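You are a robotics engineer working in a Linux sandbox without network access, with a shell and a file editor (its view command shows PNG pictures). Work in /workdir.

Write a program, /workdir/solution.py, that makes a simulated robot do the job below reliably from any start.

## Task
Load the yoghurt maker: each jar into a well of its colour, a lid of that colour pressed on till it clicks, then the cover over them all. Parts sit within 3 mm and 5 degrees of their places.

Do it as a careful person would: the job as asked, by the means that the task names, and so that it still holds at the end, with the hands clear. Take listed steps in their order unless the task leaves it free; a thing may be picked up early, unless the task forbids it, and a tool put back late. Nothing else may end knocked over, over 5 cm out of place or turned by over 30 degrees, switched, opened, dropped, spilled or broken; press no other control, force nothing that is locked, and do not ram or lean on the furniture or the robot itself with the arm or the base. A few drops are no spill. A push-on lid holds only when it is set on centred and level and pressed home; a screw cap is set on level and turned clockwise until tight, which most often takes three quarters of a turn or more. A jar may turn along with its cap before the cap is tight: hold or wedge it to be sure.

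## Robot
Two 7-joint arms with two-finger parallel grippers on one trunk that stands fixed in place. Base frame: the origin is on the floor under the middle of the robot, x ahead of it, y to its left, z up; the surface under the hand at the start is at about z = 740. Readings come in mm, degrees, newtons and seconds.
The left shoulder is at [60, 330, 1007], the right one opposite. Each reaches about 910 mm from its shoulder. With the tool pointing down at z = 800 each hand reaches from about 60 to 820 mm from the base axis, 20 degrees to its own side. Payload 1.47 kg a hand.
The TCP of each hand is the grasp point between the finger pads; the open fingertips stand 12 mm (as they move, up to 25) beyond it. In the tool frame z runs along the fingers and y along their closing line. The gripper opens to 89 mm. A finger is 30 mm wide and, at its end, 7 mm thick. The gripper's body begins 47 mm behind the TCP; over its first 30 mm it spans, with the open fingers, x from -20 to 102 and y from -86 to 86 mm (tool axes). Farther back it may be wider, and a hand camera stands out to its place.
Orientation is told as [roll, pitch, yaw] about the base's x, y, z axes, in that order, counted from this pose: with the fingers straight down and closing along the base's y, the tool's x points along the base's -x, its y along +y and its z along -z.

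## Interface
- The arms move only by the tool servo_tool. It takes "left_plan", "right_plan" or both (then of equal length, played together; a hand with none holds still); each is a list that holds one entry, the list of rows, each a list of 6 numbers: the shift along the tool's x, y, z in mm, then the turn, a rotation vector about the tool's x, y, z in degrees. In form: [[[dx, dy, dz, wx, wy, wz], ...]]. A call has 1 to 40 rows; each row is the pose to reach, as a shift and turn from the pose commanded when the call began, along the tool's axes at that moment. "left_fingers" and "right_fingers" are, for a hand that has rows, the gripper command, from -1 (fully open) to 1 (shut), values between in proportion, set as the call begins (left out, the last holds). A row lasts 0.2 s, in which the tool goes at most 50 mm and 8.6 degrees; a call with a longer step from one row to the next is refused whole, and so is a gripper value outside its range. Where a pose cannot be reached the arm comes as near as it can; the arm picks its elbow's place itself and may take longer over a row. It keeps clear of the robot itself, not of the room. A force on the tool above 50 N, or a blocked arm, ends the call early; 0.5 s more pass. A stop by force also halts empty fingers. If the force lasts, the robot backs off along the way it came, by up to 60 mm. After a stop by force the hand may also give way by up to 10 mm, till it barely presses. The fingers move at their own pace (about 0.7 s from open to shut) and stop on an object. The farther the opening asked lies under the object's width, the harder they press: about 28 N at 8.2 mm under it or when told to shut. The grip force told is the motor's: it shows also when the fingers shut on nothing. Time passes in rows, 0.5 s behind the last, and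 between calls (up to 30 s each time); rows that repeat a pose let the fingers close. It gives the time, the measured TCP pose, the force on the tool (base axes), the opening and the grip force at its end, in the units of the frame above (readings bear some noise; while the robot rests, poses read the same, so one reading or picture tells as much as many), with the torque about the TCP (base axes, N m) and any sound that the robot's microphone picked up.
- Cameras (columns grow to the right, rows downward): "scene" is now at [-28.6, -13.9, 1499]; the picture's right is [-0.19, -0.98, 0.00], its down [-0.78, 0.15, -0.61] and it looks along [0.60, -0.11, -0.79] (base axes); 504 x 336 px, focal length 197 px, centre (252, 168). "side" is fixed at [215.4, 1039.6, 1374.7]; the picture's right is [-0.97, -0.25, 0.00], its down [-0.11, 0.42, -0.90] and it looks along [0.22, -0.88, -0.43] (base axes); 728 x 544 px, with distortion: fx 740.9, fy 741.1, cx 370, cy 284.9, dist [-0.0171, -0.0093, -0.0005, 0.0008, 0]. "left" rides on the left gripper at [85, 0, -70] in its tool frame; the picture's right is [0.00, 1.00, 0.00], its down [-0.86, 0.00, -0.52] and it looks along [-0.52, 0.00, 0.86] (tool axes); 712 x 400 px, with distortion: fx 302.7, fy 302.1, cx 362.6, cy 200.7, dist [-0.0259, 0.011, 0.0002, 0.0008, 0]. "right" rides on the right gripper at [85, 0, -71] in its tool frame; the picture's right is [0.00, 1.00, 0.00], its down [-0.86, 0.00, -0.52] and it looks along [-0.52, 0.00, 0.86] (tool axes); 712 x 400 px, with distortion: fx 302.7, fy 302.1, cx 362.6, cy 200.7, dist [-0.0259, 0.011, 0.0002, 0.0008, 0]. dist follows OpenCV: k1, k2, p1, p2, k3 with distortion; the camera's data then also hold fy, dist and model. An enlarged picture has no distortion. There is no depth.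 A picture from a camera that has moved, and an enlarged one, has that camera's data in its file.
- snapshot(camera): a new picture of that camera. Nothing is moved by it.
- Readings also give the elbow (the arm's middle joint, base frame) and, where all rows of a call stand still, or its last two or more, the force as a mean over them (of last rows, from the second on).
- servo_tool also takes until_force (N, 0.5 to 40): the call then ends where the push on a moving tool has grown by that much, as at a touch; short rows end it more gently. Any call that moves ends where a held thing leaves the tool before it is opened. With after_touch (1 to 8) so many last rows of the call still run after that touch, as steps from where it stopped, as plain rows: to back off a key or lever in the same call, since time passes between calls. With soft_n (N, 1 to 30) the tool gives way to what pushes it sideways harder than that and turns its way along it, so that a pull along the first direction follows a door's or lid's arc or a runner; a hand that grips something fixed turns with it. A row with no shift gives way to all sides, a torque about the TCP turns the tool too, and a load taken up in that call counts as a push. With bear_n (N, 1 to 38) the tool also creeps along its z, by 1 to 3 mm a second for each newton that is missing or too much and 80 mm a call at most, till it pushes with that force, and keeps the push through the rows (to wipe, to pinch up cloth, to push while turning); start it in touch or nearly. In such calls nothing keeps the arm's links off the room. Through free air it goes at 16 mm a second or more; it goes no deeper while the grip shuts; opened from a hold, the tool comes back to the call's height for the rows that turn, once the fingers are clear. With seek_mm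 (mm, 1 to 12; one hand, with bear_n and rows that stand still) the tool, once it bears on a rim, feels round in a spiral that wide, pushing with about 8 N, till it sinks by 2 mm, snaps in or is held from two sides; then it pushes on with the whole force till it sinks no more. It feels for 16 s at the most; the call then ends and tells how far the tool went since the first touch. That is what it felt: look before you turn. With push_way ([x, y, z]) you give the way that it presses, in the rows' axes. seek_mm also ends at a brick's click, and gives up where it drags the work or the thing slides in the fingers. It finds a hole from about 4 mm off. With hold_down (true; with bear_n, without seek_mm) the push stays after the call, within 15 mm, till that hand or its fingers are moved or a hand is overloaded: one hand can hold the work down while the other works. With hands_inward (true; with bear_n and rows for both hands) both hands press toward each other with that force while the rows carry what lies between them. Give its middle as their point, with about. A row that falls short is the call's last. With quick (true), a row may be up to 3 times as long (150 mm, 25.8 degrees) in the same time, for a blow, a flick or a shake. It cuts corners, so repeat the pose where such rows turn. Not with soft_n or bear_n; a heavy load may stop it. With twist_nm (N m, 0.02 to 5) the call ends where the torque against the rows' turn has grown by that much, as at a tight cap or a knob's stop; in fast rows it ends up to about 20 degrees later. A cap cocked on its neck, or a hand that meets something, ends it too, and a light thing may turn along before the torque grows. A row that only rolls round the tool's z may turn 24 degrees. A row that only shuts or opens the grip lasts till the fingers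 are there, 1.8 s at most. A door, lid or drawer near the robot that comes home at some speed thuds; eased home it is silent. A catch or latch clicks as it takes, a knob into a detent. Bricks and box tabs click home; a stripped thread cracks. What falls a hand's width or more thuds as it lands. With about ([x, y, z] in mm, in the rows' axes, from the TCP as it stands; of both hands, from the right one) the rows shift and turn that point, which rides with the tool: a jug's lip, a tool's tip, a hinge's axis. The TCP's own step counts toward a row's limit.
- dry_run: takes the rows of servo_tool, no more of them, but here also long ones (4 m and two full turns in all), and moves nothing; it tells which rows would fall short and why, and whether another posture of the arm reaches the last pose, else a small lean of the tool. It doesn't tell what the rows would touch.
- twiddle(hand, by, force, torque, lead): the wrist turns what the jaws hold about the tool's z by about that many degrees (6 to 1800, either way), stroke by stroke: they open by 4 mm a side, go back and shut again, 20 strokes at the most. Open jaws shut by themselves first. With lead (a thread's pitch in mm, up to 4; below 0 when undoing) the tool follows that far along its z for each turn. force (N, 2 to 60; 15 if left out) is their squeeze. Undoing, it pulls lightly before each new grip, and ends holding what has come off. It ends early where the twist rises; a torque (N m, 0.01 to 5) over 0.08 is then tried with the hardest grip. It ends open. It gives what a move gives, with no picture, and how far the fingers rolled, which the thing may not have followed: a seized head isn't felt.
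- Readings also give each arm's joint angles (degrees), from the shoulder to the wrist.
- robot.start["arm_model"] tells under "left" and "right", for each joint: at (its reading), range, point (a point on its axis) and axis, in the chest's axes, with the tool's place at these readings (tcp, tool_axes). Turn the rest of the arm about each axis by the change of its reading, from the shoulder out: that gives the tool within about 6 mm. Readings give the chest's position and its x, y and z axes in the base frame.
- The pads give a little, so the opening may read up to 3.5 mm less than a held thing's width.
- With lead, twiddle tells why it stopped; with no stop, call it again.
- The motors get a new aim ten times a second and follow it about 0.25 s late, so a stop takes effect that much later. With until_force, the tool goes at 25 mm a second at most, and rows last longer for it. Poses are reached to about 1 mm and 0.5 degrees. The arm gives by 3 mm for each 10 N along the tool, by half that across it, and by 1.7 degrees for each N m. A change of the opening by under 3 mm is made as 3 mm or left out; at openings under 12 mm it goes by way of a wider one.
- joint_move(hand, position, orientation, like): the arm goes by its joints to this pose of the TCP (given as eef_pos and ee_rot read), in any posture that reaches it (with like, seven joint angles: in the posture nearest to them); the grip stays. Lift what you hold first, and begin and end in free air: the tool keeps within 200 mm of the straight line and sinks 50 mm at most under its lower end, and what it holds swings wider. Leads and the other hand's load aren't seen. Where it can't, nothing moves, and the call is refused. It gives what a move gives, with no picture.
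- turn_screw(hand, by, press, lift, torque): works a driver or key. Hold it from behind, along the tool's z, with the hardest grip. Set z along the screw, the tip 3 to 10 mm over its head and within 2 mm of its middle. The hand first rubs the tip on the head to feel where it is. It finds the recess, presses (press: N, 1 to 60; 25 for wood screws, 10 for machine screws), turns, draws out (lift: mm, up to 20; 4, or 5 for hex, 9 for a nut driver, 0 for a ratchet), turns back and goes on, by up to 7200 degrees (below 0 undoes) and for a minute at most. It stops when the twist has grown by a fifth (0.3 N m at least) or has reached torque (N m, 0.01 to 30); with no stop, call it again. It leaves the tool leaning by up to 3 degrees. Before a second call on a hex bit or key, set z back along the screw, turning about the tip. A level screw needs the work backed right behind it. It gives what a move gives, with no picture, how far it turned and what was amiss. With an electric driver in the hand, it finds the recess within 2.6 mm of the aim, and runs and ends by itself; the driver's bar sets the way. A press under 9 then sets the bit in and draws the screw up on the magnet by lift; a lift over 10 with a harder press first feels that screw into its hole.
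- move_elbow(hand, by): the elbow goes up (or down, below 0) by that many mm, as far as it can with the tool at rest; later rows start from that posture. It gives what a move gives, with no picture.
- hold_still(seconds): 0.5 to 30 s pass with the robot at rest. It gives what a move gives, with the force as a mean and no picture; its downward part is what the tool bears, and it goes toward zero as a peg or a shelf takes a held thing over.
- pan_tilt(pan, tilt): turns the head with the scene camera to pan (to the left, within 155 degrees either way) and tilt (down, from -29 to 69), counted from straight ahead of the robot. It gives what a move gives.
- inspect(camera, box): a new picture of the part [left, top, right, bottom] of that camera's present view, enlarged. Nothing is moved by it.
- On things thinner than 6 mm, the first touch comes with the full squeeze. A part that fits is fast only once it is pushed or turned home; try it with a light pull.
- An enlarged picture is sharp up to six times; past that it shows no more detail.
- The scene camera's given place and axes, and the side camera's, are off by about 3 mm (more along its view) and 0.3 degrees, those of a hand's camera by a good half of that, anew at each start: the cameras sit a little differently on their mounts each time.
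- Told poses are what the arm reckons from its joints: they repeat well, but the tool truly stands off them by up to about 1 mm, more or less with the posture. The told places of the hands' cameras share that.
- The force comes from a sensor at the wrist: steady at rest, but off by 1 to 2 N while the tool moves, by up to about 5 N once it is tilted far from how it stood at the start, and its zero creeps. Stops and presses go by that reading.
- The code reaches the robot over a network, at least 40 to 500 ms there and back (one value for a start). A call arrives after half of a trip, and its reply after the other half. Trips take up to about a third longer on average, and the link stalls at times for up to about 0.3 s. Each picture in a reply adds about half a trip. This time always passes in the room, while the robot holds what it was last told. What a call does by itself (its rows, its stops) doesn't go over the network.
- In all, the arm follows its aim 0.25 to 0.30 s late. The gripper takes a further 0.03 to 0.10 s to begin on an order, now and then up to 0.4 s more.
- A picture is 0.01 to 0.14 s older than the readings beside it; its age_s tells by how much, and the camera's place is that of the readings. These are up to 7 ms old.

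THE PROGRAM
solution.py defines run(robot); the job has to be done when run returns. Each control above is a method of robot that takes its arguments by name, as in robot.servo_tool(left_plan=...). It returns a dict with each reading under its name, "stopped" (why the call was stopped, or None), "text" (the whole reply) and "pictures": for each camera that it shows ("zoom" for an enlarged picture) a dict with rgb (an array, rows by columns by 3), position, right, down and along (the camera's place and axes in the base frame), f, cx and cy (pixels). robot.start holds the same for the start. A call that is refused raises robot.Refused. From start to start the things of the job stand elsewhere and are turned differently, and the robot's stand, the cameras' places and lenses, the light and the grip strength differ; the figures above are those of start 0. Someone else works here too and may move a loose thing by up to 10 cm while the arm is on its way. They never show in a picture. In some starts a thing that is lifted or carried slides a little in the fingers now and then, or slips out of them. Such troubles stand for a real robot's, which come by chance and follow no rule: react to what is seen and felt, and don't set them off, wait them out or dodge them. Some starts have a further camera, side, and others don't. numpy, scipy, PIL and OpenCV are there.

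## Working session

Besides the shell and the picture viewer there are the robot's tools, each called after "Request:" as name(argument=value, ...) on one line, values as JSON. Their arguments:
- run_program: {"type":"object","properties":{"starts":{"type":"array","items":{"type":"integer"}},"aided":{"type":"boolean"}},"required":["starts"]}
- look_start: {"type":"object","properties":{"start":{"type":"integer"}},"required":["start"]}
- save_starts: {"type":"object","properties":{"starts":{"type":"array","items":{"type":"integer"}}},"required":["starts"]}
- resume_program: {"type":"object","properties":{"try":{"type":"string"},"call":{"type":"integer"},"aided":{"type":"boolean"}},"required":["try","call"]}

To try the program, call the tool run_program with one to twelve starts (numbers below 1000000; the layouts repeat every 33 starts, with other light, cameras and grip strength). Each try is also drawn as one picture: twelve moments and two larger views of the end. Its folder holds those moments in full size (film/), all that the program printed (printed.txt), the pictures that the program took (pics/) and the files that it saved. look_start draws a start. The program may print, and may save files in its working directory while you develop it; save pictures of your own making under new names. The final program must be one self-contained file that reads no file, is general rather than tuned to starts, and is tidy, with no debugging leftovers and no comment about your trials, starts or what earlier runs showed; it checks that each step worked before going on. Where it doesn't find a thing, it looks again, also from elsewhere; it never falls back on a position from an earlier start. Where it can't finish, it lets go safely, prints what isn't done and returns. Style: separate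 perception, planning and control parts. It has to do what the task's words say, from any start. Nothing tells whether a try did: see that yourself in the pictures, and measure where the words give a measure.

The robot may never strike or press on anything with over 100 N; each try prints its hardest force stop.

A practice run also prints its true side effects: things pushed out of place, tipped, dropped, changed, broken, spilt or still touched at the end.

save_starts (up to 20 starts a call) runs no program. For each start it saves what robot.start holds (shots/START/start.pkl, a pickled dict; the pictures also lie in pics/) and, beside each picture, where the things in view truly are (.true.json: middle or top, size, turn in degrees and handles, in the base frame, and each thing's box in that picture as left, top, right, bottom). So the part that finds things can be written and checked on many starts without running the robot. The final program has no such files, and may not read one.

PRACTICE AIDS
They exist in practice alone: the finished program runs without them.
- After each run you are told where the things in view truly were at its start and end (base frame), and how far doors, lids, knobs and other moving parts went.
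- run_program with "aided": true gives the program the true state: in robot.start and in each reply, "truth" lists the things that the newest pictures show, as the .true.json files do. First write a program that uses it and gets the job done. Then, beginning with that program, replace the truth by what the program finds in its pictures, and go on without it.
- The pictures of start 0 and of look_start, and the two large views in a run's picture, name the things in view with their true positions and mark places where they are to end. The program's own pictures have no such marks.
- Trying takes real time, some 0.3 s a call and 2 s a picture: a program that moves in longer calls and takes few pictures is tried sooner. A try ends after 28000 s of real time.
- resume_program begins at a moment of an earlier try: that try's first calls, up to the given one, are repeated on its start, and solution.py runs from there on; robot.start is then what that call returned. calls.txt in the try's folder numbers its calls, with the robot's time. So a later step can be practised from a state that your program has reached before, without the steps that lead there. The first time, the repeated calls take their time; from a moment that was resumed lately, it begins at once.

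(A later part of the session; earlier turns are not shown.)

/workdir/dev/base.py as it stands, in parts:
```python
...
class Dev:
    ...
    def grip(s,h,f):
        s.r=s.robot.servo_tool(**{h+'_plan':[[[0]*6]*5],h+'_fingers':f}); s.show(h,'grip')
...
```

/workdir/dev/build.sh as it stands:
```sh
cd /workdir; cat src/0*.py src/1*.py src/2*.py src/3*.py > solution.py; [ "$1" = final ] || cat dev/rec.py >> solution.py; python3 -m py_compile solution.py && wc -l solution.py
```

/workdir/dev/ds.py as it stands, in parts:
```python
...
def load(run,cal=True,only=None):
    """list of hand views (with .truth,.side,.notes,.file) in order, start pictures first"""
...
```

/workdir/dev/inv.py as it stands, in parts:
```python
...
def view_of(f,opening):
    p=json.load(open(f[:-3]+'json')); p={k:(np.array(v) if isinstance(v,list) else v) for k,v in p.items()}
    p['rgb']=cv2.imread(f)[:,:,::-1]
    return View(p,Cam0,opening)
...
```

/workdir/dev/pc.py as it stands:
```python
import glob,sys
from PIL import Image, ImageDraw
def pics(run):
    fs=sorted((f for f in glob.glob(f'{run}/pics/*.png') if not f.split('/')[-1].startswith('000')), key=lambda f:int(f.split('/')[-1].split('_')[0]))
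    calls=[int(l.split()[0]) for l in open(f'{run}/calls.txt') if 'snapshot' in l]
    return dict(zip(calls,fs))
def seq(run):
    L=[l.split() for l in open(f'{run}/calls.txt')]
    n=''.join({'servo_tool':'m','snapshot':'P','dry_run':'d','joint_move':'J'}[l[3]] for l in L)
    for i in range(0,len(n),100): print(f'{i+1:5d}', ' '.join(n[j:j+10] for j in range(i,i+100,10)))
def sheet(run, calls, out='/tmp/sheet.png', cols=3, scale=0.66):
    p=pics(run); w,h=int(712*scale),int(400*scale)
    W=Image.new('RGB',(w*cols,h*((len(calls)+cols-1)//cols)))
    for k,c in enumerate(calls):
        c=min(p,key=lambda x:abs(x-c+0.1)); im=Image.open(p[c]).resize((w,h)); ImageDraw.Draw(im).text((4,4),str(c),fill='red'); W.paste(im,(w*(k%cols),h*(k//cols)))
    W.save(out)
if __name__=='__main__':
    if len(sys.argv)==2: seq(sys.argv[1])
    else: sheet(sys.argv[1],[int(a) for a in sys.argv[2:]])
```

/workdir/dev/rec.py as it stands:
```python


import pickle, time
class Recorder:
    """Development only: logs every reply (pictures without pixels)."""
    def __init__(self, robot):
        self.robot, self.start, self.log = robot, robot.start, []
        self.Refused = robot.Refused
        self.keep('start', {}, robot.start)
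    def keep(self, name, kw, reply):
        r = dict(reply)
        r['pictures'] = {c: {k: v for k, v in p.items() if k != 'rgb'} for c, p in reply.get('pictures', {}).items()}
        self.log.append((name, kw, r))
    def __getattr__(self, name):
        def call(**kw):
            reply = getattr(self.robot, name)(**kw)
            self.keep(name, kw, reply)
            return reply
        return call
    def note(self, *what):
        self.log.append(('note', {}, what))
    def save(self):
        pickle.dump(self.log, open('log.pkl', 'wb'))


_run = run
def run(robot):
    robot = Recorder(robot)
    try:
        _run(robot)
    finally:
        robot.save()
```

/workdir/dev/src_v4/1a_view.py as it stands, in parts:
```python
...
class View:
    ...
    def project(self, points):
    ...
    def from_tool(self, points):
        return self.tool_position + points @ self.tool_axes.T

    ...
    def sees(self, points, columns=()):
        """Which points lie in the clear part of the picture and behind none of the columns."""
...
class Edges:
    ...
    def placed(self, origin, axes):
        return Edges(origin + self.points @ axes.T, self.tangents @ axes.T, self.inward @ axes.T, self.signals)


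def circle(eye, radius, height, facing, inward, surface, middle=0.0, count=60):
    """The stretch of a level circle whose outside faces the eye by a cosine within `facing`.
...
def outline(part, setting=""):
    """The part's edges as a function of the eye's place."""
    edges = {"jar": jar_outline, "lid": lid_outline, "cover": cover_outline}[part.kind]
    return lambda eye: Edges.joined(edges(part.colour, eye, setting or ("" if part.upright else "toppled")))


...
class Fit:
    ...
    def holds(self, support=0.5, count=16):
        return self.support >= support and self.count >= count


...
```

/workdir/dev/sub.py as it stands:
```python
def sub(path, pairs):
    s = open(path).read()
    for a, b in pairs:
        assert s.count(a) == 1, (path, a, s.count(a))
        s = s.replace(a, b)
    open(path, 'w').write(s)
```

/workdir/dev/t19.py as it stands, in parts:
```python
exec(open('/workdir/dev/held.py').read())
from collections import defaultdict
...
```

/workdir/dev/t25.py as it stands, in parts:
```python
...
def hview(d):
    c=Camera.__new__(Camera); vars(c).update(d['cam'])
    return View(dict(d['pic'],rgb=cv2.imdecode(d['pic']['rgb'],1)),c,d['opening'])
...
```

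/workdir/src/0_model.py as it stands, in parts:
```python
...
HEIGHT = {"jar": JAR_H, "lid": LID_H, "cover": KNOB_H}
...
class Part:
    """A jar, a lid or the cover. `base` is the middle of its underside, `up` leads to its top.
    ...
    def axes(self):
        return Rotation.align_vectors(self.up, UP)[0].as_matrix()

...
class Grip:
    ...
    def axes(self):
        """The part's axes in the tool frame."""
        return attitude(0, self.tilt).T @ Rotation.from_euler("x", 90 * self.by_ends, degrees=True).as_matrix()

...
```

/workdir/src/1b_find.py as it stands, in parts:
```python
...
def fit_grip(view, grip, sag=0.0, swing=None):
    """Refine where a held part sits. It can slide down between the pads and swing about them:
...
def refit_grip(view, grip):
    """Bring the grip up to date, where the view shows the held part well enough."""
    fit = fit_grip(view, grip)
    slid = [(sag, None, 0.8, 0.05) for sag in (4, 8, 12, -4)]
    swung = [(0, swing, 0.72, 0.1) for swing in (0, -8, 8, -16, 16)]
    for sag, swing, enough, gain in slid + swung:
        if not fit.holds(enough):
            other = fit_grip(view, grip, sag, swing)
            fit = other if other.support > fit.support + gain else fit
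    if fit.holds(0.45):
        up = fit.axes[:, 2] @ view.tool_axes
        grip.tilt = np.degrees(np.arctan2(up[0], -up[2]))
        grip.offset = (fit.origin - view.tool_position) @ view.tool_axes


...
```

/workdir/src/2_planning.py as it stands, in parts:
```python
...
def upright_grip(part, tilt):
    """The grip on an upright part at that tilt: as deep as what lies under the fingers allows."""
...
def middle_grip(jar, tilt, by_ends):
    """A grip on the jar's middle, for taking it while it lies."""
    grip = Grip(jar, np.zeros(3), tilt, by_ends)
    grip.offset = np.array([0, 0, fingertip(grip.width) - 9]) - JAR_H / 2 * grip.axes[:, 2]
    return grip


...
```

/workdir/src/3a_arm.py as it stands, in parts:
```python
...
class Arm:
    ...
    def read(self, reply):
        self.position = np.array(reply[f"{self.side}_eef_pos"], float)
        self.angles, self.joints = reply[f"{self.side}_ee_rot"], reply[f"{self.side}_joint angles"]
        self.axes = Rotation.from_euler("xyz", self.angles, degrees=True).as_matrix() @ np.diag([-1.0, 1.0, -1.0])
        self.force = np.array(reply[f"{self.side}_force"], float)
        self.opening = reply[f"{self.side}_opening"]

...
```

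View /tmp/sheet.png

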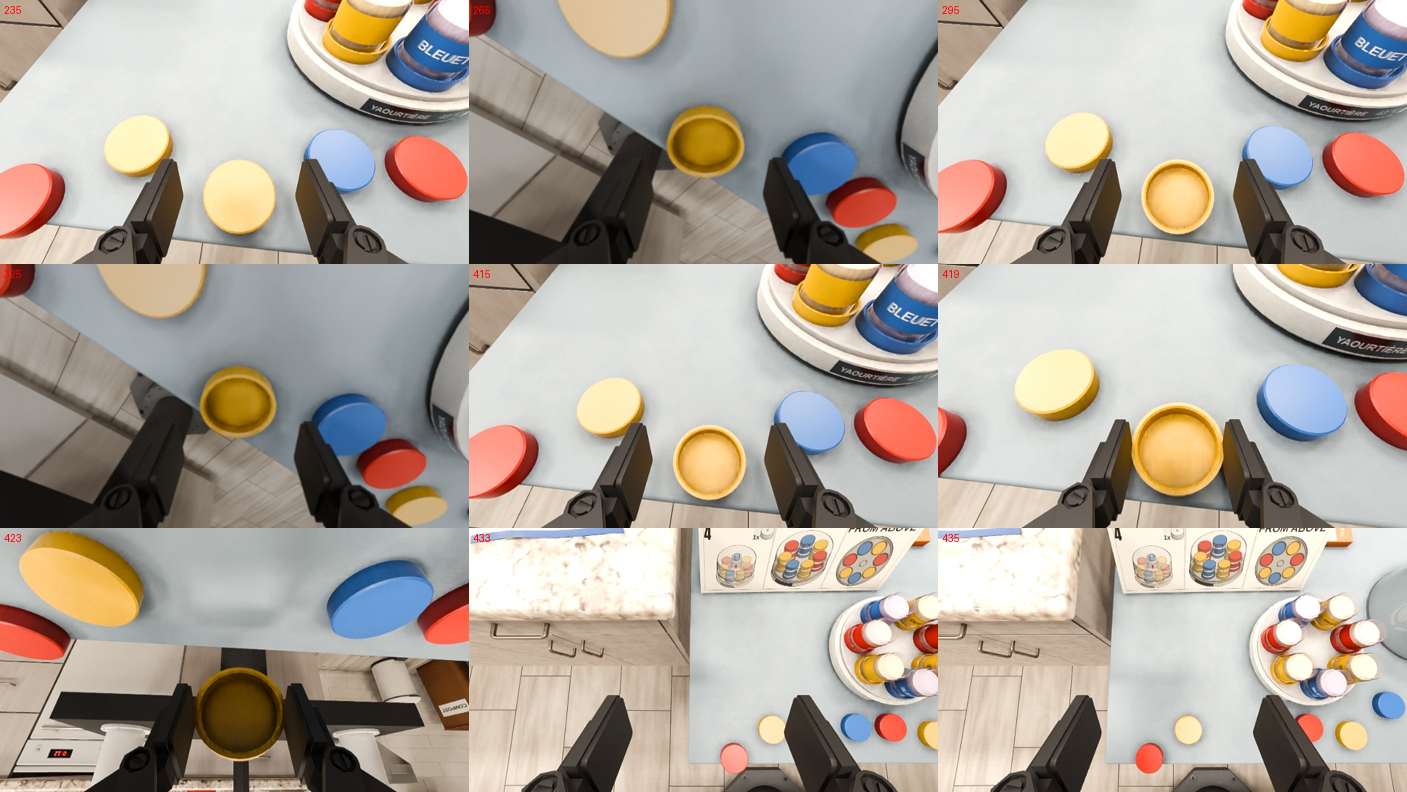

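```bash
cd /workdir && cat dev/inv.py; python3 - <<'E'
import pickle, numpy as np
L=pickle.load(open('runs/029_start73/log.pkl','rb'))
for i in list(range(100,175)):
    n,kw,r=L[i]
    s='left' if 'left_plan' in kw else 'right'
    t=[x for x in r.get('truth',[]) if x['name'].startswith('blue') and 'lid' not in x['name'] and x.get('tilt',0)>20]
    if n=='servo_tool': print(i,s,r.get(s+'_eef_pos'),r.get(s+'_ee_rot'),r.get(s+'_opening'),r.get(s+'_force'),(r.get('stopped') or '')[:60],[(x['centre'],x.get('tilt')) for x in t], 'heard' in r['text'] and r['text'][r['text'].index('heard'):][:60])
    else: print(i,n)
E
python3 dev/pc.py runs/029_start73 107 111 116 128 145 149 153 159 163
```

```text
import sys,re
sys.path.insert(0,'/workdir/dev')
from ds import *
from pc import pics
class Cam0:
    place=np.array([85,0,-70.5]); shift=np.zeros(3)
    turn=Rotation.from_matrix([[0,1,0],[-0.857,0,-0.515],[-0.515,0,0.857]]).as_matrix()
def view_of(f,opening):
    p=json.load(open(f[:-3]+'json')); p={k:(np.array(v) if isinstance(v,list) else v) for k,v in p.items()}
    p['rgb']=cv2.imread(f)[:,:,::-1]
    return View(p,Cam0,opening)
def closelooks(run):
    L=[l.split() for l in open(f'{run}/calls.txt')]
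    n=''.join({'servo_tool':'m','snapshot':'P','dry_run':'d','joint_move':'J'}[l[3]] for l in L)
    p=pics(run)
    for m in re.finditer('dd+m+P',n):
        v=view_of(p[m.end()],68.6); x,y,z=v.tool_axes.T
        tilt=np.degrees(np.arctan2(x[2],-z[2])); lid=Part('lid','red',np.zeros(3))
        base=v.from_tool(upright_grip(lid,tilt).offset)-40*UP
        if abs(base[2]-740)>3.5: continue
        best=None
        for c in COLOURS:
            lid=Part('lid',c,base.copy()); fit=fit_part([v],lid)
            if best is None or fit.support>best[0].support: best=fit,lid
        fit,lid=best
        if fit.holds(0.5,20):
            lid.base=fit.origin; yield m.end(),v,lid,tilt,fit
if __name__=='__main__':
    out=[]
    for run in sys.argv[1:]:
        for c,v,lid,tilt,fit in closelooks(run):
            ring=level(np.arange(0,360,10.))
            prof=np.array([remap(v.rgb,v.project(lid.base+LID_H*UP+r*ring)).sum(axis=-1) for r in np.arange(18,28.1,0.5)])
            out.append((run,c,lid.colour,tilt,fit.support,prof))
    pickle.dump(out,open('dev/inv.pkl','wb')); print(len(out))
100 right [634.3, -266.7, 842.2] [-0.1, 25.0, -173.9] 60.8 [0.3, 0.4, 0.7]  [] False
101 right [634.1, -266.8, 879.6] [-0.1, 25.0, -173.9] 60.8 [0.5, 0.5, 0.7]  [] False
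102 snapshot
103 dry_run
104 dry_run
105 dry_run
106 right [633.7, -267.1, 889.3] [-0.1, 25.0, -173.9] 60.8 [0.2, 0.4, 0.8]  [] False
107 right [672.0, 195.2, 842.8] [-0.5, 30.1, -154.6] 64.7 [0.0, 0.9, 0.9]  [] False
108 snapshot
109 right [673.2, 194.8, 837.9] [-0.1, 29.8, -154.4] 64.7 [0.4, 1.0, 0.7]  [] False
110 right [672.8, 194.7, 792.2] [-0.1, 29.8, -154.4] 64.7 [0.3, 1.2, 0.7]  [] False
111 right [673.1, 194.7, 792.6] [-0.1, 29.9, -154.4] 52.0 [0.8, 1.5, 2.6]  [] False
112 snapshot
113 dry_run
114 right [673.7, 195.2, 896.3] [-0.1, 29.9, -154.4] 0.0 [0.4, 0.7, 0.9] stopped in row 7 (right hand): the held thing left the tool; [([715.0, 124.0, 766.0], 90)] False
115 right [359.6, -419.7, 1076.3] [-0.1, -0.1, -179.9] 0.0 [-0.5, 0.5, 0.3]  [([712.0, 121.0, 766.0], 90)] False
116 joint_move
117 left [619.7, 298.2, 1075.9] [0.0, 40.2, 179.9] 88.8 [0.2, -0.1, -0.1]  [([712.0, 121.0, 766.0], 90)] False
118 snapshot
119 left [618.8, 188.7, 1075.6] [0.0, 40.2, 179.9] 88.8 [0.2, 0.1, 0.2]  [([712.0, 121.0, 766.0], 90)] False
120 snapshot
121 left [618.2, 8.6, 1074.8] [-0.1, 40.2, 179.9] 88.8 [0.4, 0.1, 0.2]  [([712.0, 121.0, 766.0], 90)] False
122 snapshot
123 left [518.0, 8.4, 1074.9] [-0.3, 20.2, 179.4] 88.8 [0.0, 0.0, 0.2]  [([712.0, 121.0, 766.0], 90)] False
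124 snapshot
125 left [518.9, 189.4, 1075.1] [-0.3, 20.2, 179.4] 88.8 [0.3, -0.3, 0.0]  [([712.0, 121.0, 766.0], 90)] False
126 snapshot
127 left [519.7, 299.1, 1075.6] [-0.2, 20.2, 179.4] 88.8 [0.4, -0.2, 0.1]  [([712.0, 121.0, 766.0], 90)] False
128 snapshot
129 left [359.9, 419.8, 1077.4] [0.1, 0.2, -180.0] 88.8 [0.5, -0.1, -0.1]  [([712.0, 121.0, 766.0], 90)] False
130 right [619.2, -450.3, 1075.4] [0.3, 39.8, -179.6] 88.8 [0.5, 0.2, 1.4]  [([712.0, 121.0, 766.0], 90)] False
131 snapshot
132 right [620.0, -330.4, 1075.1] [0.3, 39.8, -179.6] 88.8 [0.5, 0.1, 1.4]  [([712.0, 121.0, 766.0], 90)] False
133 snapshot
134 right [619.8, -190.5, 1075.4] [0.3, 39.8, -179.7] 88.8 [0.5, 0.2, 1.3]  [([712.0, 121.0, 766.0], 90)] False
135 snapshot
136 right [519.6, -190.4, 1075.0] [0.1, 20.3, -180.0] 88.8 [0.1, 0.1, 0.8]  [([712.0, 121.0, 766.0], 90)] False
137 snapshot
138 right [519.7, -430.1, 1075.1] [0.2, 20.3, -179.9] 88.8 [0.2, 0.1, 0.7]  [([712.0, 121.0, 766.0], 90)] False
139 snapshot
140 right [359.5, -420.4, 1077.0] [0.2, 0.0, 179.8] 88.8 [-0.4, -0.1, 0.6]  [([712.0, 121.0, 766.0], 90)] False
141 dry_run
142 dry_run
143 dry_run
144 left [709.7, 121.5, 828.8] [-0.1, 0.2, 133.1] 64.7 [0.2, 0.1, 0.2]  [([712.0, 121.0, 766.0], 90)] False
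145 snapshot
146 left [711.1, 120.6, 824.8] [-0.3, -0.4, 132.1] 64.7 [0.4, -0.2, 0.2]  [([712.0, 121.0, 766.0], 90)] False
147 left [710.8, 120.4, 778.6] [-0.3, -0.5, 132.1] 64.7 [0.7, -0.2, 0.1]  [([712.0, 121.0, 766.0], 90)] False
148 left [710.8, 120.4, 778.8] [-0.3, -0.5, 132.1] 52.0 [0.1, 0.2, 0.0]  [([712.0, 121.0, 766.0], 90)] False
149 snapshot
150 dry_run
151 left [711.0, 121.0, 858.6] [0.2, -0.2, 132.1] 52.0 [0.3, -0.1, -1.4]  [([712.0, 121.0, 846.0], 90)] False
152 left [504.5, 59.5, 828.4] [0.2, -0.2, 164.8] 52.0 [0.4, 0.0, -1.4]  [([505.0, 60.0, 815.0], 90)] False
153 snapshot
154 left [511.4, 56.3, 784.7] [-0.1, -19.0, 165.3] 52.0 [0.7, 0.3, 0.2] stopped in row 13 (left hand): the force on the tool changed [([508.0, 58.0, 772.0], 108)] False
155 left [510.7, 57.1, 800.2] [-0.1, -19.1, 165.3] 52.0 [0.6, 0.2, -1.6]  [([507.0, 58.0, 788.0], 108)] False
156 dry_run
157 left [510.4, 56.8, 863.8] [-0.1, -19.1, 165.3] 52.0 [0.2, -0.1, -1.6]  [([507.0, 58.0, 851.0], 108)] False
158 left [622.0, 157.5, 826.1] [0.2, -19.9, 163.0] 52.0 [0.0, 0.2, -1.3]  [([618.0, 159.0, 814.0], 109)] False
159 snapshot
160 left [621.2, 156.4, 785.1] [-0.3, -19.9, 163.1] 52.0 [0.2, 0.1, 0.1] stopped in row 14 (left hand): the force on the tool changed [([617.0, 158.0, 773.0], 109)] False
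161 left [621.1, 156.3, 799.6] [-0.3, -19.9, 163.1] 52.0 [0.2, -0.2, -1.6]  [([617.0, 158.0, 787.0], 109)] False
162 dry_run
163 left [620.8, 155.9, 855.7] [-0.3, -19.9, 163.1] 52.0 [0.2, 0.4, -1.6]  [([617.0, 158.0, 843.0], 109)] False
164 left [511.5, 56.9, 825.1] [-0.1, -19.6, 158.7] 52.0 [-0.2, 0.2, -1.2]  [([508.0, 59.0, 813.0], 109)] False
165 snapshot
166 left [511.0, 55.5, 785.0] [0.0, -19.7, 158.8] 52.0 [-0.3, 0.2, 0.3] stopped in row 13 (left hand): the force on the tool changed [([507.0, 57.0, 773.0], 109)] False
167 left [510.7, 56.1, 800.4] [0.0, -19.7, 158.8] 52.0 [0.3, 0.3, -1.6]  [([507.0, 58.0, 788.0], 109)] False
168 dry_run
169 left [510.7, 55.5, 864.1] [0.0, -19.7, 158.8] 52.0 [0.3, 0.0, -1.5]  [([507.0, 57.0, 852.0], 109)] False
170 left [658.7, 162.7, 825.8] [0.2, -19.9, 115.0] 52.0 [0.2, 0.2, -1.7]  [([657.0, 167.0, 814.0], 109)] False
171 snapshot
172 left [659.0, 163.7, 784.8] [-0.3, -19.9, 114.6] 52.0 [0.1, 0.3, 0.0] stopped in row 14 (left hand): the force on the tool changed [([658.0, 168.0, 773.0], 109)] False
173 left [659.4, 163.6, 799.4] [0.1, -20.2, 114.4] 52.0 [0.2, 0.0, -1.5]  [([658.0, 168.0, 788.0], 109)] False
174 dry_run
```

View /tmp/sheet.png

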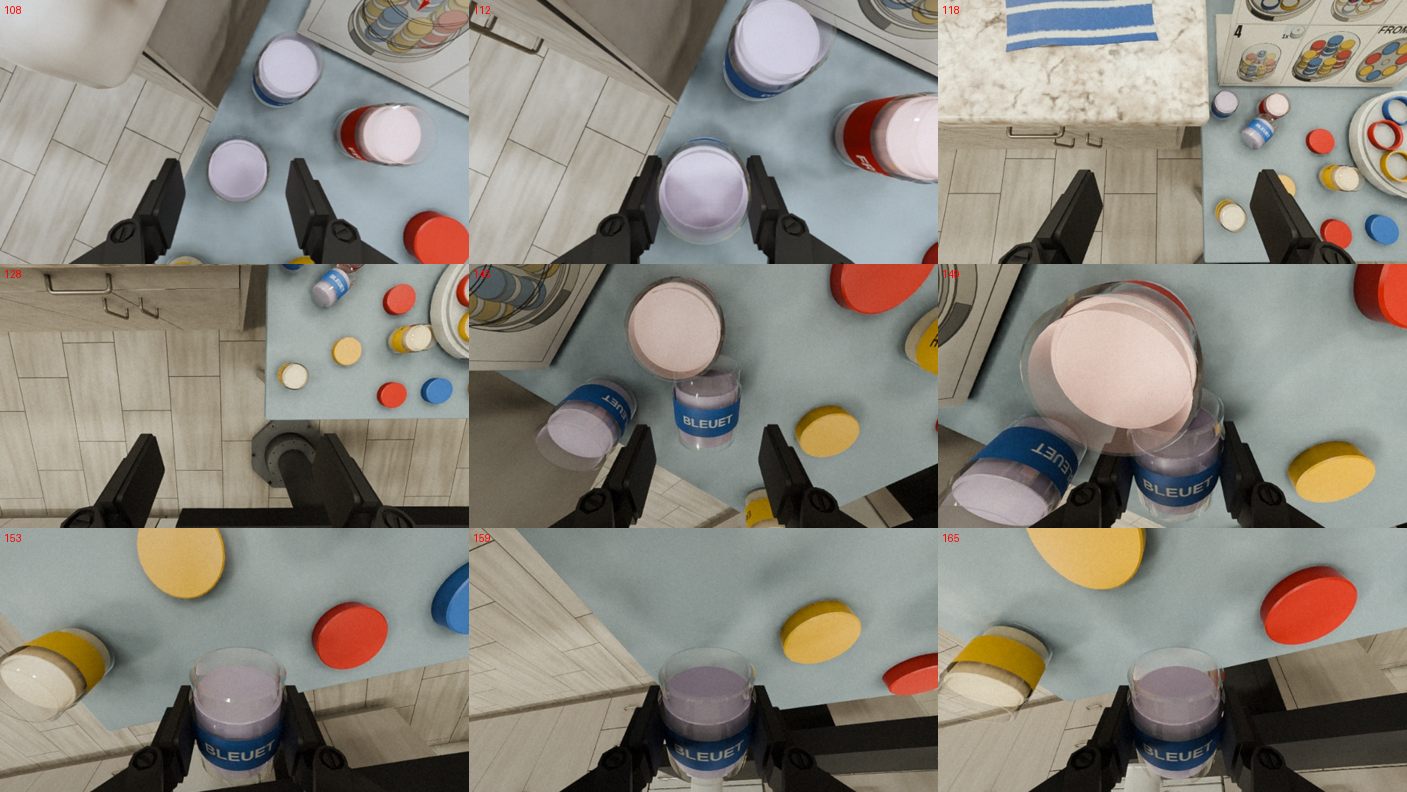

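```bash
cd /workdir && sh dev/build.sh final && sed -n 1,30p dev/ds.py && cat > dev/t30.py <<'E'
import sys
sys.path.insert(0,'/workdir/dev')
from inv import *
run='runs/029_start73'; p=pics(run)
jar=Part('jar','blue',np.zeros(3),np.array([1.,0,0]))
g=middle_grip(jar,90.0,0); print(g.offset,g.tilt)
for c in (149,153,159):
    v=view_of(p[c],52.0)
    print(c,[(sag,sw,round(f.support,2),int(f.count), round(np.degrees(np.arctan2((f.axes[:,2]@v.tool_axes)[0],-(f.axes[:,2]@v.tool_axes)[2])))) for sag,sw in [(0,None),(4,None),(8,None),(12,None),(-4,None),(0,0),(0,-8),(0,8),(0,-16),(0,16)] for f in [fit_grip(v,g,sag,sw)]])
    refit_grip(v,g); print(g.offset.round(1),g.tilt)
g=middle_grip(jar,90.0,0)
v=view_of(p[153],52.0)
im=cv2.resize(v.rgb.astype(np.uint8),None,fx=3,fy=3)
f=fit_grip(v,g)
for f,col in ((f,(0,255,0)),):
    e=outline(jar)((v.eye-f.origin)@f.axes).placed(f.origin,f.axes); e=e[v.sees(e.points)]
    for q in v.project(e.points): cv2.circle(im,tuple(((q+.5)*3).astype(int)),2,col,-1)
cv2.imwrite('/tmp/a.png',im[450:,700:1500,::-1])
E
python3 dev/t30.py
```

```text
1858 solution.py
"""dataset loading for development"""
import glob,pickle,os,sys,time,json
os.chdir('/workdir')
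def note(*a,**k): pass
for f in sorted(glob.glob('src/[012]*.py')): exec(compile(open(f).read(),f,'exec'))
np.set_printoptions(precision=2,suppress=True,linewidth=190)
COL={'blueberry':'blue','maple':'yellow','strawberry':'red'}
def rot(rpy): return Rotation.from_euler('xyz',rpy,degrees=True).as_matrix()@np.diag([-1.,1,-1])
def kind_of(t):
    k=t['name'].split(); return k[-1],('' if k[-1] in('cover','maker') else COL.get(k[0],k[0]))
def load(run,cal=True,only=None):
    """list of hand views (with .truth,.side,.notes,.file) in order, start pictures first"""
    L=pickle.load(open(run+'/log.pkl','rb')); files=sorted((f for f in glob.glob(run+'/pics/*.png') if '/000_' not in f),key=lambda f:int(f.split('/')[-1].split('_')[0]))
    raw=[]; last=L[0][2]; notes=[]
    cams={s:Camera(last['pictures'][s],np.array(last[s+'_eef_pos']),rot(last[s+'_ee_rot'])) for s in SIDES}
    def mk(side,pic,f,r):
        raw.append((side,dict(pic,rgb=cv2.imread(f)[:,:,::-1] if not only or len(raw)<13 or only(int(f.split('/')[-1].split('_')[0])) else np.zeros((2,2,3))),f,r.get('truth'),list(notes),last[side+'_opening'])); notes.clear()
    for s in SIDES: mk(s,last['pictures'][s],f'{run}/pics/000_{s}.png',last)
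    i=0
    for n,k,r in L[1:]:
        if n=='note': notes.append(r); continue
        if 'left_eef_pos' in r: last=r
        if n in('snapshot','inspect'):
            if k['camera'] in SIDES and n=='snapshot': mk(k['camera'],r['pictures'][k['camera']],files[i],r)
            i+=1
    if cal:
        for s in SIDES: cams[s].calibrate([r[1] for r in raw if r[0]==s and r[5]>88][:4])
    out=[]
    for side,pic,f,truth,notes,o in raw:
        v=View(pic,cams[side],o); v.side,v.file,v.truth,v.notes,v.pic,v.camera=side,f,truth,notes,pic,cams[side]; out.append(v)
[-32.     0.    13.33] 90.0
149 [(0, None, np.float64(0.73), 51, 90), (4, None, np.float64(0.83), 58, 90), (8, None, np.float64(0.25), 19, 90), (12, None, np.float64(0.17), 13, 90), (-4, None, np.float64(0.73), 51, 90), (0, 0, np.float64(0.68), 49, 91), (0, -8, np.float64(0.41), 31, 95), (0, 8, np.float64(0.64), 46, 89), (0, -16, np.float64(0.33), 26, 100), (0, 16, np.float64(1.0), 24, 70)]
[-31.9  -0.5  12.4] 90.0
153 [(0, None, np.float64(0.67), 47, 90), (4, None, np.float64(0.66), 47, 90), (8, None, np.float64(0.19), 14, 90), (12, None, np.float64(0.23), 17, 90), (-4, None, np.float64(0.66), 46, 90), (0, 0, np.float64(0.68), 46, 89), (0, -8, np.float64(0.34), 27, 98), (0, 8, np.float64(0.68), 46, 89), (0, -16, np.float64(0.26), 19, 103), (0, 16, np.float64(0.61), 20, 76)]
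[-34.4  -0.4  13.7] 90.0
159 [(0, None, np.float64(0.67), 47, 90), (4, None, np.float64(0.66), 46, 90), (8, None, np.float64(0.28), 21, 90), (12, None, np.float64(0.29), 22, 90), (-4, None, np.float64(0.67), 47, 90), (0, 0, np.float64(0.71), 48, 89), (0, -8, np.float64(0.6), 41, 96), (0, 8, np.float64(0.55), 38, 89), (0, -16, np.float64(0.26), 20, 103), (0, 16, np.float64(0.96), 24, 70)]
[-34.1  -0.3  23.7] 69.80887515940343
```

View /tmp/a.png

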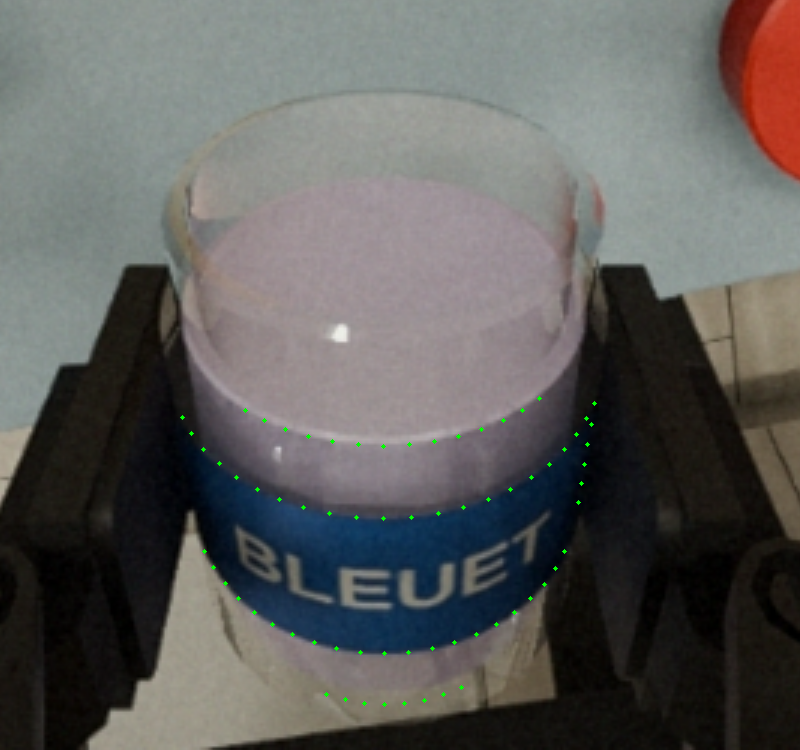

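```bash
cd /workdir && cat dev/slip2.py; echo ------; cat dev/held.py | head -50; ls runs | tr '\n' ' '; ls runs/*/log.pkl | wc -l
```

```text
import pickle,sys,numpy as np,glob
from scipy.spatial.transform import Rotation as R
for run in sys.argv[1:]:
    try: L=pickle.load(open(run+'/log.pkl','rb'))
    except Exception: continue
    calls=[]; n=0
    for l in L:
        if l[0] not in('note','start'): n+=1
        calls.append(n)
    for i,l in enumerate(L):
        if l[0]=='note' and 'slipped' in str(l[2][0]):
            kind='lid' if 'lid' in l[2][0] else 'jar' if 'jar' in l[2][0] else 'cover'
            j=i-1
            while L[j][0]!='servo_tool': j-=1
            s='left' if 'left_plan' in L[j][1] else 'right'
            k=j
            while not(L[k][0]=='servo_tool' and L[k][1].get(s+'_fingers',-1)>-0.4 and L[k][2][s+'_grip_force']>15 and L[k][2][s+'_opening']>25 and s+'_fingers' in L[k][1]): k-=1
            p=np.array(L[k][2][s+'_eef_pos'])
            if not L[k][2].get('truth'): continue
            T=[t for t in L[k][2]['truth'] if t['name'].endswith(kind)]
            t0=min(T,key=lambda t:np.linalg.norm(np.array(t['centre'])-p)); others=[t['centre'] for t in T if t is not t0]
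            A=R.from_euler('xyz',L[k][2][s+'_ee_rot'],degrees=True).as_matrix()@np.diag([-1.,1,-1]); x,y,z=A.T
            tilt=np.degrees(np.arctan2(x[2],-z[2])); hd=np.arctan2(y[0],-y[1]); H=np.array([[np.cos(hd),np.sin(hd)],[-np.sin(hd),np.cos(hd)]])
            for m in range(i+1,min(i+30,len(L))):
                if L[m][0]=='note': continue
                T=[t for t in L[m][2].get('truth',[]) if t['name']==t0['name'] and all(np.linalg.norm(np.subtract(t['centre'],o))>3 for o in others)]
                if T and m>i+2: break
            if T: print(run[5:],kind,'close call',calls[k],s,'tilt %.0f hd %.0f'%(tilt,np.degrees(hd)),'rise at stop %.0f'%(L[j][2][s+'_eef_pos'][2]-p[2]),'went (ahead,left)',(H@np.subtract(T[0]['centre'],t0['centre'])[:2]).round(),'tilt',T[0].get('tilt'))
------
exec(open('/workdir/dev/ds.py').read())
HELD=pickle.load(open('dev/held.pkl','rb'))
def hview(d):
    c=Camera.__new__(Camera); vars(c).update(d['cam'])
    return View(dict(d['pic'],rgb=cv2.imdecode(d['pic']['rgb'],1)),c,d['opening'])
003_start5 004_start0 005_start0 006_start0 007_start0 008_start13 008_start2 009_start104 009_start106 009_start111 009_start112 009_start116 009_start119 009_start120 009_start129 009_start131 009_start99 010_start99 011_start99 012_start99 013_start1 013_start2 013_start3 013_start4 014_start1 015_start1 015_start99 016_start3 016_start46 016_start65 017_start4 017_start40 017_start45 017_start50 017_start51 017_start53 017_start54 017_start63 018_start50 019_start38 019_start39 019_start41 019_start42 019_start43 019_start44 019_start47 019_start48 019_start49 019_start52 019_start53 019_start55 020_start47 020_start49 020_start55 020_start56 020_start57 020_start58 020_start59 020_start60 020_start61 020_start62 020_start64 020_start66 021_start49 022_start39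 023_start50 024_start67 024_start68 024_start69 024_start70 024_start71 024_start72 024_start73 024_start74 024_start75 024_start76 024_start77 024_start78 025_start79 025_start80 025_start81 025_start82 025_start83 025_start84 025_start85 025_start86 025_start87 025_start88 025_start89 025_start90 026_start132 026_start133 026_start134 026_start135 026_start91 026_start92 026_start93 026_start94 026_start95 026_start96 026_start97 026_start98 027_start136 027_start137 027_start138 027_start139 027_start140 027_start141 027_start142 027_start143 027_start144 027_start5145 027_start70146 027_start900147 028_start0 028_start43 028_start5 029_start46 029_start47 029_start55 029_start63 029_start73 77
```

```bash
cd /workdir && python3 - <<'E'
import pickle
for f in ('held','heldlid'):
    H=pickle.load(open(f'dev/{f}.pkl','rb')); print(f,len(H)); d=H[0]; print({k:(v if k not in('pic','cam') else '..') for k,v in d.items()})
E
cat dev/slide.py; grep -l "held.pkl\|heldlid" dev/*.py
```

```text
held 548
{'run': 'runs/016_start3', 'num': 44, 'pic': '..', 'cam': '..', 'opening': 51.2, 'truth': {'name': 'strawberry yoghurt jar', 'centre': [654.0, 27.0, 772.0], 'size': [52.0, 52.0, 64.0], 'yaw': -70.0, 'tilt': 0, 'foot_top_z': [740.0, 804.0]}, 'tilt': np.float64(5.0), 'lean': 0.0, 'k': 1, 'colour': 'red', 'fit': ('grip', np.True_, array([-3.46741875e+00, -1.12018273e-02,  5.15086501e+01]), np.float64(4.9999999999999964))}
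heldlid 378
{'run': 'runs/017_start4', 'num': 266, 'pic': '..', 'cam': '..', 'opening': 55.9, 'truth': {'name': 'red jar lid', 'centre': [598.0, -18.0, 840.0], 'size': [56.0, 56.0, 15.0], 'yaw': 40.0, 'tilt': 0, 'foot_top_z': [832.0, 847.0]}, 'tilt': np.float64(0.0), 'lean': 0.0, 'k': 5, 'colour': 'red', 'fit': ('grip', np.True_, array([ 0.40571645, -0.06226668, 23.63142331]), np.float64(-3.3861707174278814e-15))}
"""held parts in the tool frame over time; parts moved by others"""
import pickle,sys,numpy as np
from scipy.spatial.transform import Rotation
np.set_printoptions(precision=1,suppress=True,linewidth=200)
def rot(rpy): return Rotation.from_euler('xyz',rpy,degrees=True).as_matrix()@np.diag([-1.,1,-1])
for run in sys.argv[1:]:
    L=[l for l in pickle.load(open(run+'/log.pkl','rb')) if l[0]!='note']
    held={}; 
    for i,(n,k,r) in enumerate(L):
        if n!='servo_tool' or 'truth' not in r: continue
        s='left' if 'left_plan' in k else 'right'
        p=np.array(r[s+'_eef_pos']); R=rot(r[s+'_ee_rot'])
        if r[s+'_grip_force']>20 and r[s+'_opening']>20:
            T=[t for t in r['truth'] if not t['name'].endswith('maker')]
            if s in held: T=[t for t in T if t['name']==held[s][0]]
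            if not T: continue
            t=min(T,key=lambda t:np.linalg.norm(np.array(t['centre'])-p+[0,0,-20])); o=(np.array(t['centre'])-p)@R
            if s not in held: held[s]=[t['name'],o,t['tilt'],r['time_s'],p]
            elif np.linalg.norm(o-held[s][1])>2.8 or abs(t['tilt']-held[s][2])>1.5:
                print(run,i,t['name'],'slid',o-held[s][1],'tilt',held[s][2],'->',t['tilt'],'after',round(r['time_s']-held[s][3],1),'s F',r[s+'_force'],'hand tilt',round(np.degrees(np.arccos(-R[2,2]))))
                held[s][1:3]=o,t['tilt']
        else: held.pop(s,None)
dev/held.py
dev/mkset.py
dev/mkset2.py
dev/t23.py
dev/t24.py
dev/t25.py
```

```bash
cd /workdir && cat dev/t25.py | head -30; cat > dev/t31.py <<'E'
exec(open('/workdir/dev/held.py').read())
def refit2(view, grip):
    fit = fit_grip(view, grip)
    slid = [(sag, None, 0.8, 0.05) for sag in (4, 8, 12, -4)]
    swung = [(0, swing, 0.72, 0.1) for swing in (0, -8, 8, -16, 16)]
    for sag, swing, enough, gain in slid + swung:
        if not fit.holds(enough):
            other = fit_grip(view, grip, sag, swing)
            fit = other if other.holds(fit.support + gain, fit.count) else fit
    if fit.holds(0.45):
        up = fit.axes[:, 2] @ view.tool_axes
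        grip.tilt = np.degrees(np.arctan2(up[0], -up[2]))
        grip.offset = (fit.origin - view.tool_position) @ view.tool_axes
for name,kind in (('held','jar'),('heldlid','lid')):
    H=pickle.load(open(f'dev/{name}.pkl','rb')); E=[]
    for d in H:
        if d['lean']: continue
        v=hview(d); res=[]
        for f in (refit_grip,refit2):
            g=upright_grip(Part(kind,d['colour'],np.zeros(3)),d['tilt']); f(v,g)
            up=v.tool_axes@g.axes[:,2]; c=v.from_tool(g.offset)+HEIGHT[kind]/2*up
            res.append((np.linalg.norm(c-d['truth']['centre']),abs(np.degrees(np.arccos(min(up[2],1)))-d['truth']['tilt'])))
        E.append(res)
        if abs(np.subtract(*res)).max()>0.5: print(d['run'],d['num'],d['truth']['tilt'],np.round(res,1).tolist())
    E=np.array(E); print(name,len(E),np.percentile(E,[50,95,99,100],axis=0).round(1).tolist())
E
python3 dev/t31.py
```

```text
exec(open('/workdir/dev/ds.py').read())
HELD=pickle.load(open('dev/heldlid.pkl','rb'))
def hview(d):
    c=Camera.__new__(Camera); vars(c).update(d['cam'])
    return View(dict(d['pic'],rgb=cv2.imdecode(d['pic']['rgb'],1)),c,d['opening'])
for d in HELD:
    v=hview(d); part=Part('lid',d['colour'],np.zeros(3)); ht,F=hand_frame(v)
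    g0=upright_grip(part,d['tilt'])
    f=fit_grip(v,g0); g=copy.copy(g0); refit_grip(v,g)
    if abs(g.tilt-g0.tilt)>2 or d['truth']['tilt']>2:
        best=max((fit_grip(v,g0,0,s) for s in(0,-8,8,-16,16)),key=lambda f:f.support)
        print(d['run'][5:],d['num'],d['colour'],d['tilt'],'hand %.0f'%ht,'true lean',d['truth']['tilt'],'fit lean %.0f'%(g.tilt-ht),'plain %.2f swung %.2f'%(f.support,best.support),f.count)
runs/019_start41 216 9 [[1.9, 1.3], [2.0, 0.5]]
held 527 [[[1.8, 0.2], [1.8, 0.2]], [[2.9, 0.7], [2.9, 0.7]], [[3.4, 1.1], [3.4, 0.9]], [[3.9, 2.2], [3.9, 2.2]]]
heldlid 378 [[[1.6, 0.2], [1.6, 0.2]], [[2.8, 0.8], [2.8, 0.8]], [[3.4, 2.9], [3.4, 2.9]], [[3.7, 3.8], [3.7, 3.8]]]
```

```bash
cd /workdir && python3 - <<'E'
import sys; sys.path.insert(0,'dev')
from sub import sub
sub('src/1a_view.py',[("fit = other if other.support > fit.support + gain else fit","fit = other if other.holds(fit.support + gain, fit.count) else fit")])
E
time python3 dev/inv.py runs/02[4-9]_*; python3 - <<'E'
import pickle,numpy as np,os
D=pickle.load(open('/workdir/dev/inv.pkl','rb')); R=np.arange(18,28.1,.5)
logs={}
rows=[]
for run,c,col,tilt,sup,prof in D:
    up=False
    if run[5:8] in('028','029'):
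        if run not in logs: logs[run]=pickle.load(open('/workdir/'+run+'/log.pkl','rb'))
        r=logs[run][c][2]; p=list(r['pictures'].values())[0]
        up=None
        T=[t for t in r['truth'] if t['name'].endswith('lid') and t['name'].startswith(col) and t['centre'][2]<760]
        k=c
        while 'left_eef_pos' not in logs[run][k][2]: k-=1
        s=list(r['pictures'])[0]; tcp=np.array(logs[run][k][2][s+'_eef_pos'])
        t=min(T,key=lambda t:np.linalg.norm(np.array(t['centre'])[:2]-tcp[:2])); up=t['tilt']>90
    if run.endswith('start142') and tilt is not None: up='?' 
    rim=prof[R==25.5][0]+1
    m={r:np.median((prof[R==r][0]+1)/rim) for r in R}
    lo=np.median((prof[(R>=21)&(R<=23.5)].min(axis=0)+1)/rim)
    rows.append((up,run,c,col,round(tilt),m[22.5],min(m[r] for r in (21,21.5,22,22.5,23,23.5)),lo))
U=np.array([r[5:] for r in rows if r[0] is False or r[0] is np.False_]); print('upright',len(U),np.percentile(U,[0,1,5,50],axis=0).round(2).tolist())
for r in rows:
    if r[0] is True or (r[0]=='?' and r[7]<0.9): print(r[:5],np.round(r[5:],2))
E
```

```text
345Traceback (most recent call last):
  File "<stdin>", line 3, in <module>
  File "/workdir/dev/sub.py", line 4, in sub
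    assert s.count(a) == 1, (path, a, s.count(a))
           ^^^^^^^^^^^^^^^
AssertionError: ('src/1a_view.py', 'fit = other if other.support > fit.support + gain else fit', 0)

real	0m18.115s
user	0m17.630s
sys	0m0.372s
Traceback (most recent call last):
  File "<stdin>", line 15, in <module>
ValueError: min() iterable argument is empty
```

```bash
cd /workdir && python3 - <<'E'
import sys; sys.path.insert(0,'dev')
from sub import sub
sub('src/1b_find.py',[("fit = other if other.support > fit.support + gain else fit","fit = other if other.holds(fit.support + gain, fit.count) else fit")])
E
cat > dev/inv2.py <<'E'
import pickle,numpy as np,os
D=pickle.load(open('/workdir/dev/inv.pkl','rb')); R=np.arange(18,28.1,.5)
logs={}
rows=[]
for run,c,col,tilt,sup,prof in D:
    up=False
    if run[5:8] in('028','029'):
        if run not in logs: logs[run]=pickle.load(open('/workdir/'+run+'/log.pkl','rb'))
        r=logs[run][c][2]
        T=[t for t in r['truth'] if t['name'].endswith('lid') and t['centre'][2]<760]
        if not T: continue
        k=c
        while 'left_eef_pos' not in logs[run][k][2]: k-=1
        s=list(r['pictures'])[0]; tcp=np.array(logs[run][k][2][s+'_eef_pos'])
        t=min(T,key=lambda t:np.linalg.norm(np.array(t['centre'])[:2]-tcp[:2])); up=bool(t['tilt']>90)
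        if not t['name'].startswith(col): print('colour differs',run,c,col,t['name'])
    if run.endswith('start142') and tilt is not None: up='?' 
    rim=prof[R==25.5][0]+1
    m={r:np.median((prof[R==r][0]+1)/rim) for r in R}
    lo=np.median((prof[(R>=21)&(R<=23.5)].min(axis=0)+1)/rim)
    rows.append((up,run,c,col,round(tilt),m[22.5],min(m[r] for r in (21,21.5,22,22.5,23,23.5)),lo,np.round([m[r] for r in R],2)))
U=np.array([r[5:8] for r in rows if r[0] is False]); print('upright',len(U),np.percentile(U,[0,1,5,50],axis=0).round(2).tolist())
for r in rows:
    if r[0] is True or (r[7]<0.9): print(r[:5],np.round(r[5:8],2), r[8][4:] if r[5]>0.7 else '')
E
python3 dev/inv2.py
```

```text
colour differs runs/028_start0 228 red yellow jar lid
colour differs runs/028_start43 198 red yellow jar lid
colour differs runs/029_start46 235 red yellow jar lid
colour differs runs/029_start46 265 red yellow jar lid
colour differs runs/029_start55 198 red yellow jar lid
colour differs runs/029_start55 260 red yellow jar lid
colour differs runs/029_start55 290 red yellow jar lid
upright 310 [[0.96, 0.94, 0.93], [0.97, 0.95, 0.94], [0.97, 0.96, 0.95], [0.99, 0.99, 0.98]]
('?', 'runs/027_start142', 528, 'red', 5) [0.56 0.48 0.45] 
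('?', 'runs/027_start142', 673, 'red', 5) [0.58 0.47 0.47] 
('?', 'runs/027_start142', 802, 'yellow', 5) [0.57 0.47 0.47] 
('?', 'runs/027_start142', 933, 'yellow', 5) [0.58 0.5  0.49] 
('?', 'runs/027_start142', 1070, 'yellow', 5) [0.57 0.51 0.48] 
('?', 'runs/027_start142', 1210, 'yellow', 5) [0.57 0.51 0.49] 
('?', 'runs/027_start142', 1354, 'yellow', 5) [0.6  0.51 0.51] 
(True, 'runs/028_start5', 252, 'red', 5) [0.53 0.47 0.44] 
(True, 'runs/028_start5', 283, 'red', 60) [0.58 0.37 0.34] 
(True, 'runs/029_start46', 265, 'red', -1) [0.67 0.56 0.55] 
(True, 'runs/029_start46', 295, 'yellow', 60) [0.91 0.79 0.79] [0.99 0.96 0.95 0.94 0.91 0.91 0.83 0.79 0.78 0.85 0.91 1.   1.1  1.16
 1.21 1.23 1.24]
(True, 'runs/029_start46', 325, 'yellow', 0) [0.66 0.56 0.56] 
(True, 'runs/029_start46', 355, 'yellow', 60) [0.9  0.79 0.79] [0.99 0.97 0.95 0.93 0.92 0.9  0.84 0.79 0.78 0.84 0.89 1.   1.08 1.16
 1.2  1.24 1.25]
(True, 'runs/029_start46', 385, 'yellow', 0) [0.69 0.57 0.56] 
(True, 'runs/029_start46', 415, 'yellow', 60) [0.88 0.8  0.8 ] [0.99 0.97 0.96 0.93 0.9  0.88 0.84 0.8  0.77 0.84 0.89 1.   1.08 1.17
 1.21 1.23 1.25]
(True, 'runs/029_start47', 323, 'blue', 0) [0.51 0.37 0.37] 
(True, 'runs/029_start47', 353, 'blue', 60) [0.99 0.63 0.63] [1.08 1.08 1.06 1.05 1.02 0.99 0.89 0.63 0.64 0.75 0.86 1.   1.07 1.07
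 1.15 1.23 1.35]
(True, 'runs/029_start55', 227, 'yellow', 0) [0.63 0.59 0.56] 
(True, 'runs/029_start55', 260, 'red', 60) [0.55 0.53 0.51] 
```

```bash
cd /workdir && cat >> dev/inv2.py <<'E'
print()
lab=[r[0] for r in rows]; key={(r[1],r[2]):r for r in rows}
for rims in ((25.5,),(26,),(26.5,),(25.5,26,26.5)):
  for lo,hi in ((21,24),(21,24.5),(22,24),(22,24.5)):
    a,b=[],[]
    for run,c,col,tilt,sup,prof in D:
        if (run,c) not in key: continue
        r=key[run,c]; up=r[0] is True or (r[0]=='?' and r[7]<0.9)
        rim=np.max([prof[R==x][0] for x in rims],axis=0)+1
        (b if up else a).append(np.median((prof[(R>=lo)&(R<=hi)].min(axis=0)+1)/rim))
    print(rims,lo,hi,'upright min',np.sort(a)[:3].round(2),'upturned max',np.sort(b)[-4:].round(2))
E
python3 dev/inv2.py | tail -16
```

```text
(25.5,) 21 24 upright min [0.93 0.93 0.93] upturned max [0.56 0.75 0.75 0.76]
(25.5,) 21 24.5 upright min [0.93 0.93 0.93] upturned max [0.56 0.75 0.75 0.76]
(25.5,) 22 24 upright min [0.94 0.94 0.95] upturned max [0.59 0.75 0.75 0.76]
(25.5,) 22 24.5 upright min [0.94 0.94 0.95] upturned max [0.59 0.75 0.75 0.76]
(26,) 21 24 upright min [0.89 0.92 0.92] upturned max [0.55 0.63 0.64 0.66]
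(26,) 21 24.5 upright min [0.89 0.92 0.92] upturned max [0.54 0.63 0.64 0.66]
(26,) 22 24 upright min [0.91 0.92 0.93] upturned max [0.56 0.63 0.64 0.66]
(26,) 22 24.5 upright min [0.91 0.92 0.93] upturned max [0.55 0.63 0.64 0.66]
(26.5,) 21 24 upright min [0.82 0.84 0.85] upturned max [0.53 0.59 0.6  0.61]
(26.5,) 21 24.5 upright min [0.82 0.84 0.85] upturned max [0.53 0.58 0.6  0.61]
(26.5,) 22 24 upright min [0.83 0.85 0.85] upturned max [0.54 0.59 0.6  0.61]
(26.5,) 22 24.5 upright min [0.83 0.85 0.85] upturned max [0.53 0.58 0.6  0.61]
(25.5, 26, 26.5) 21 24 upright min [0.82 0.84 0.85] upturned max [0.53 0.59 0.6  0.61]
(25.5, 26, 26.5) 21 24.5 upright min [0.82 0.84 0.85] upturned max [0.53 0.58 0.6  0.61]
(25.5, 26, 26.5) 22 24 upright min [0.83 0.85 0.85] upturned max [0.54 0.59 0.6  0.61]
(25.5, 26, 26.5) 22 24.5 upright min [0.83 0.85 0.85] upturned max [0.53 0.58 0.6  0.61]
```

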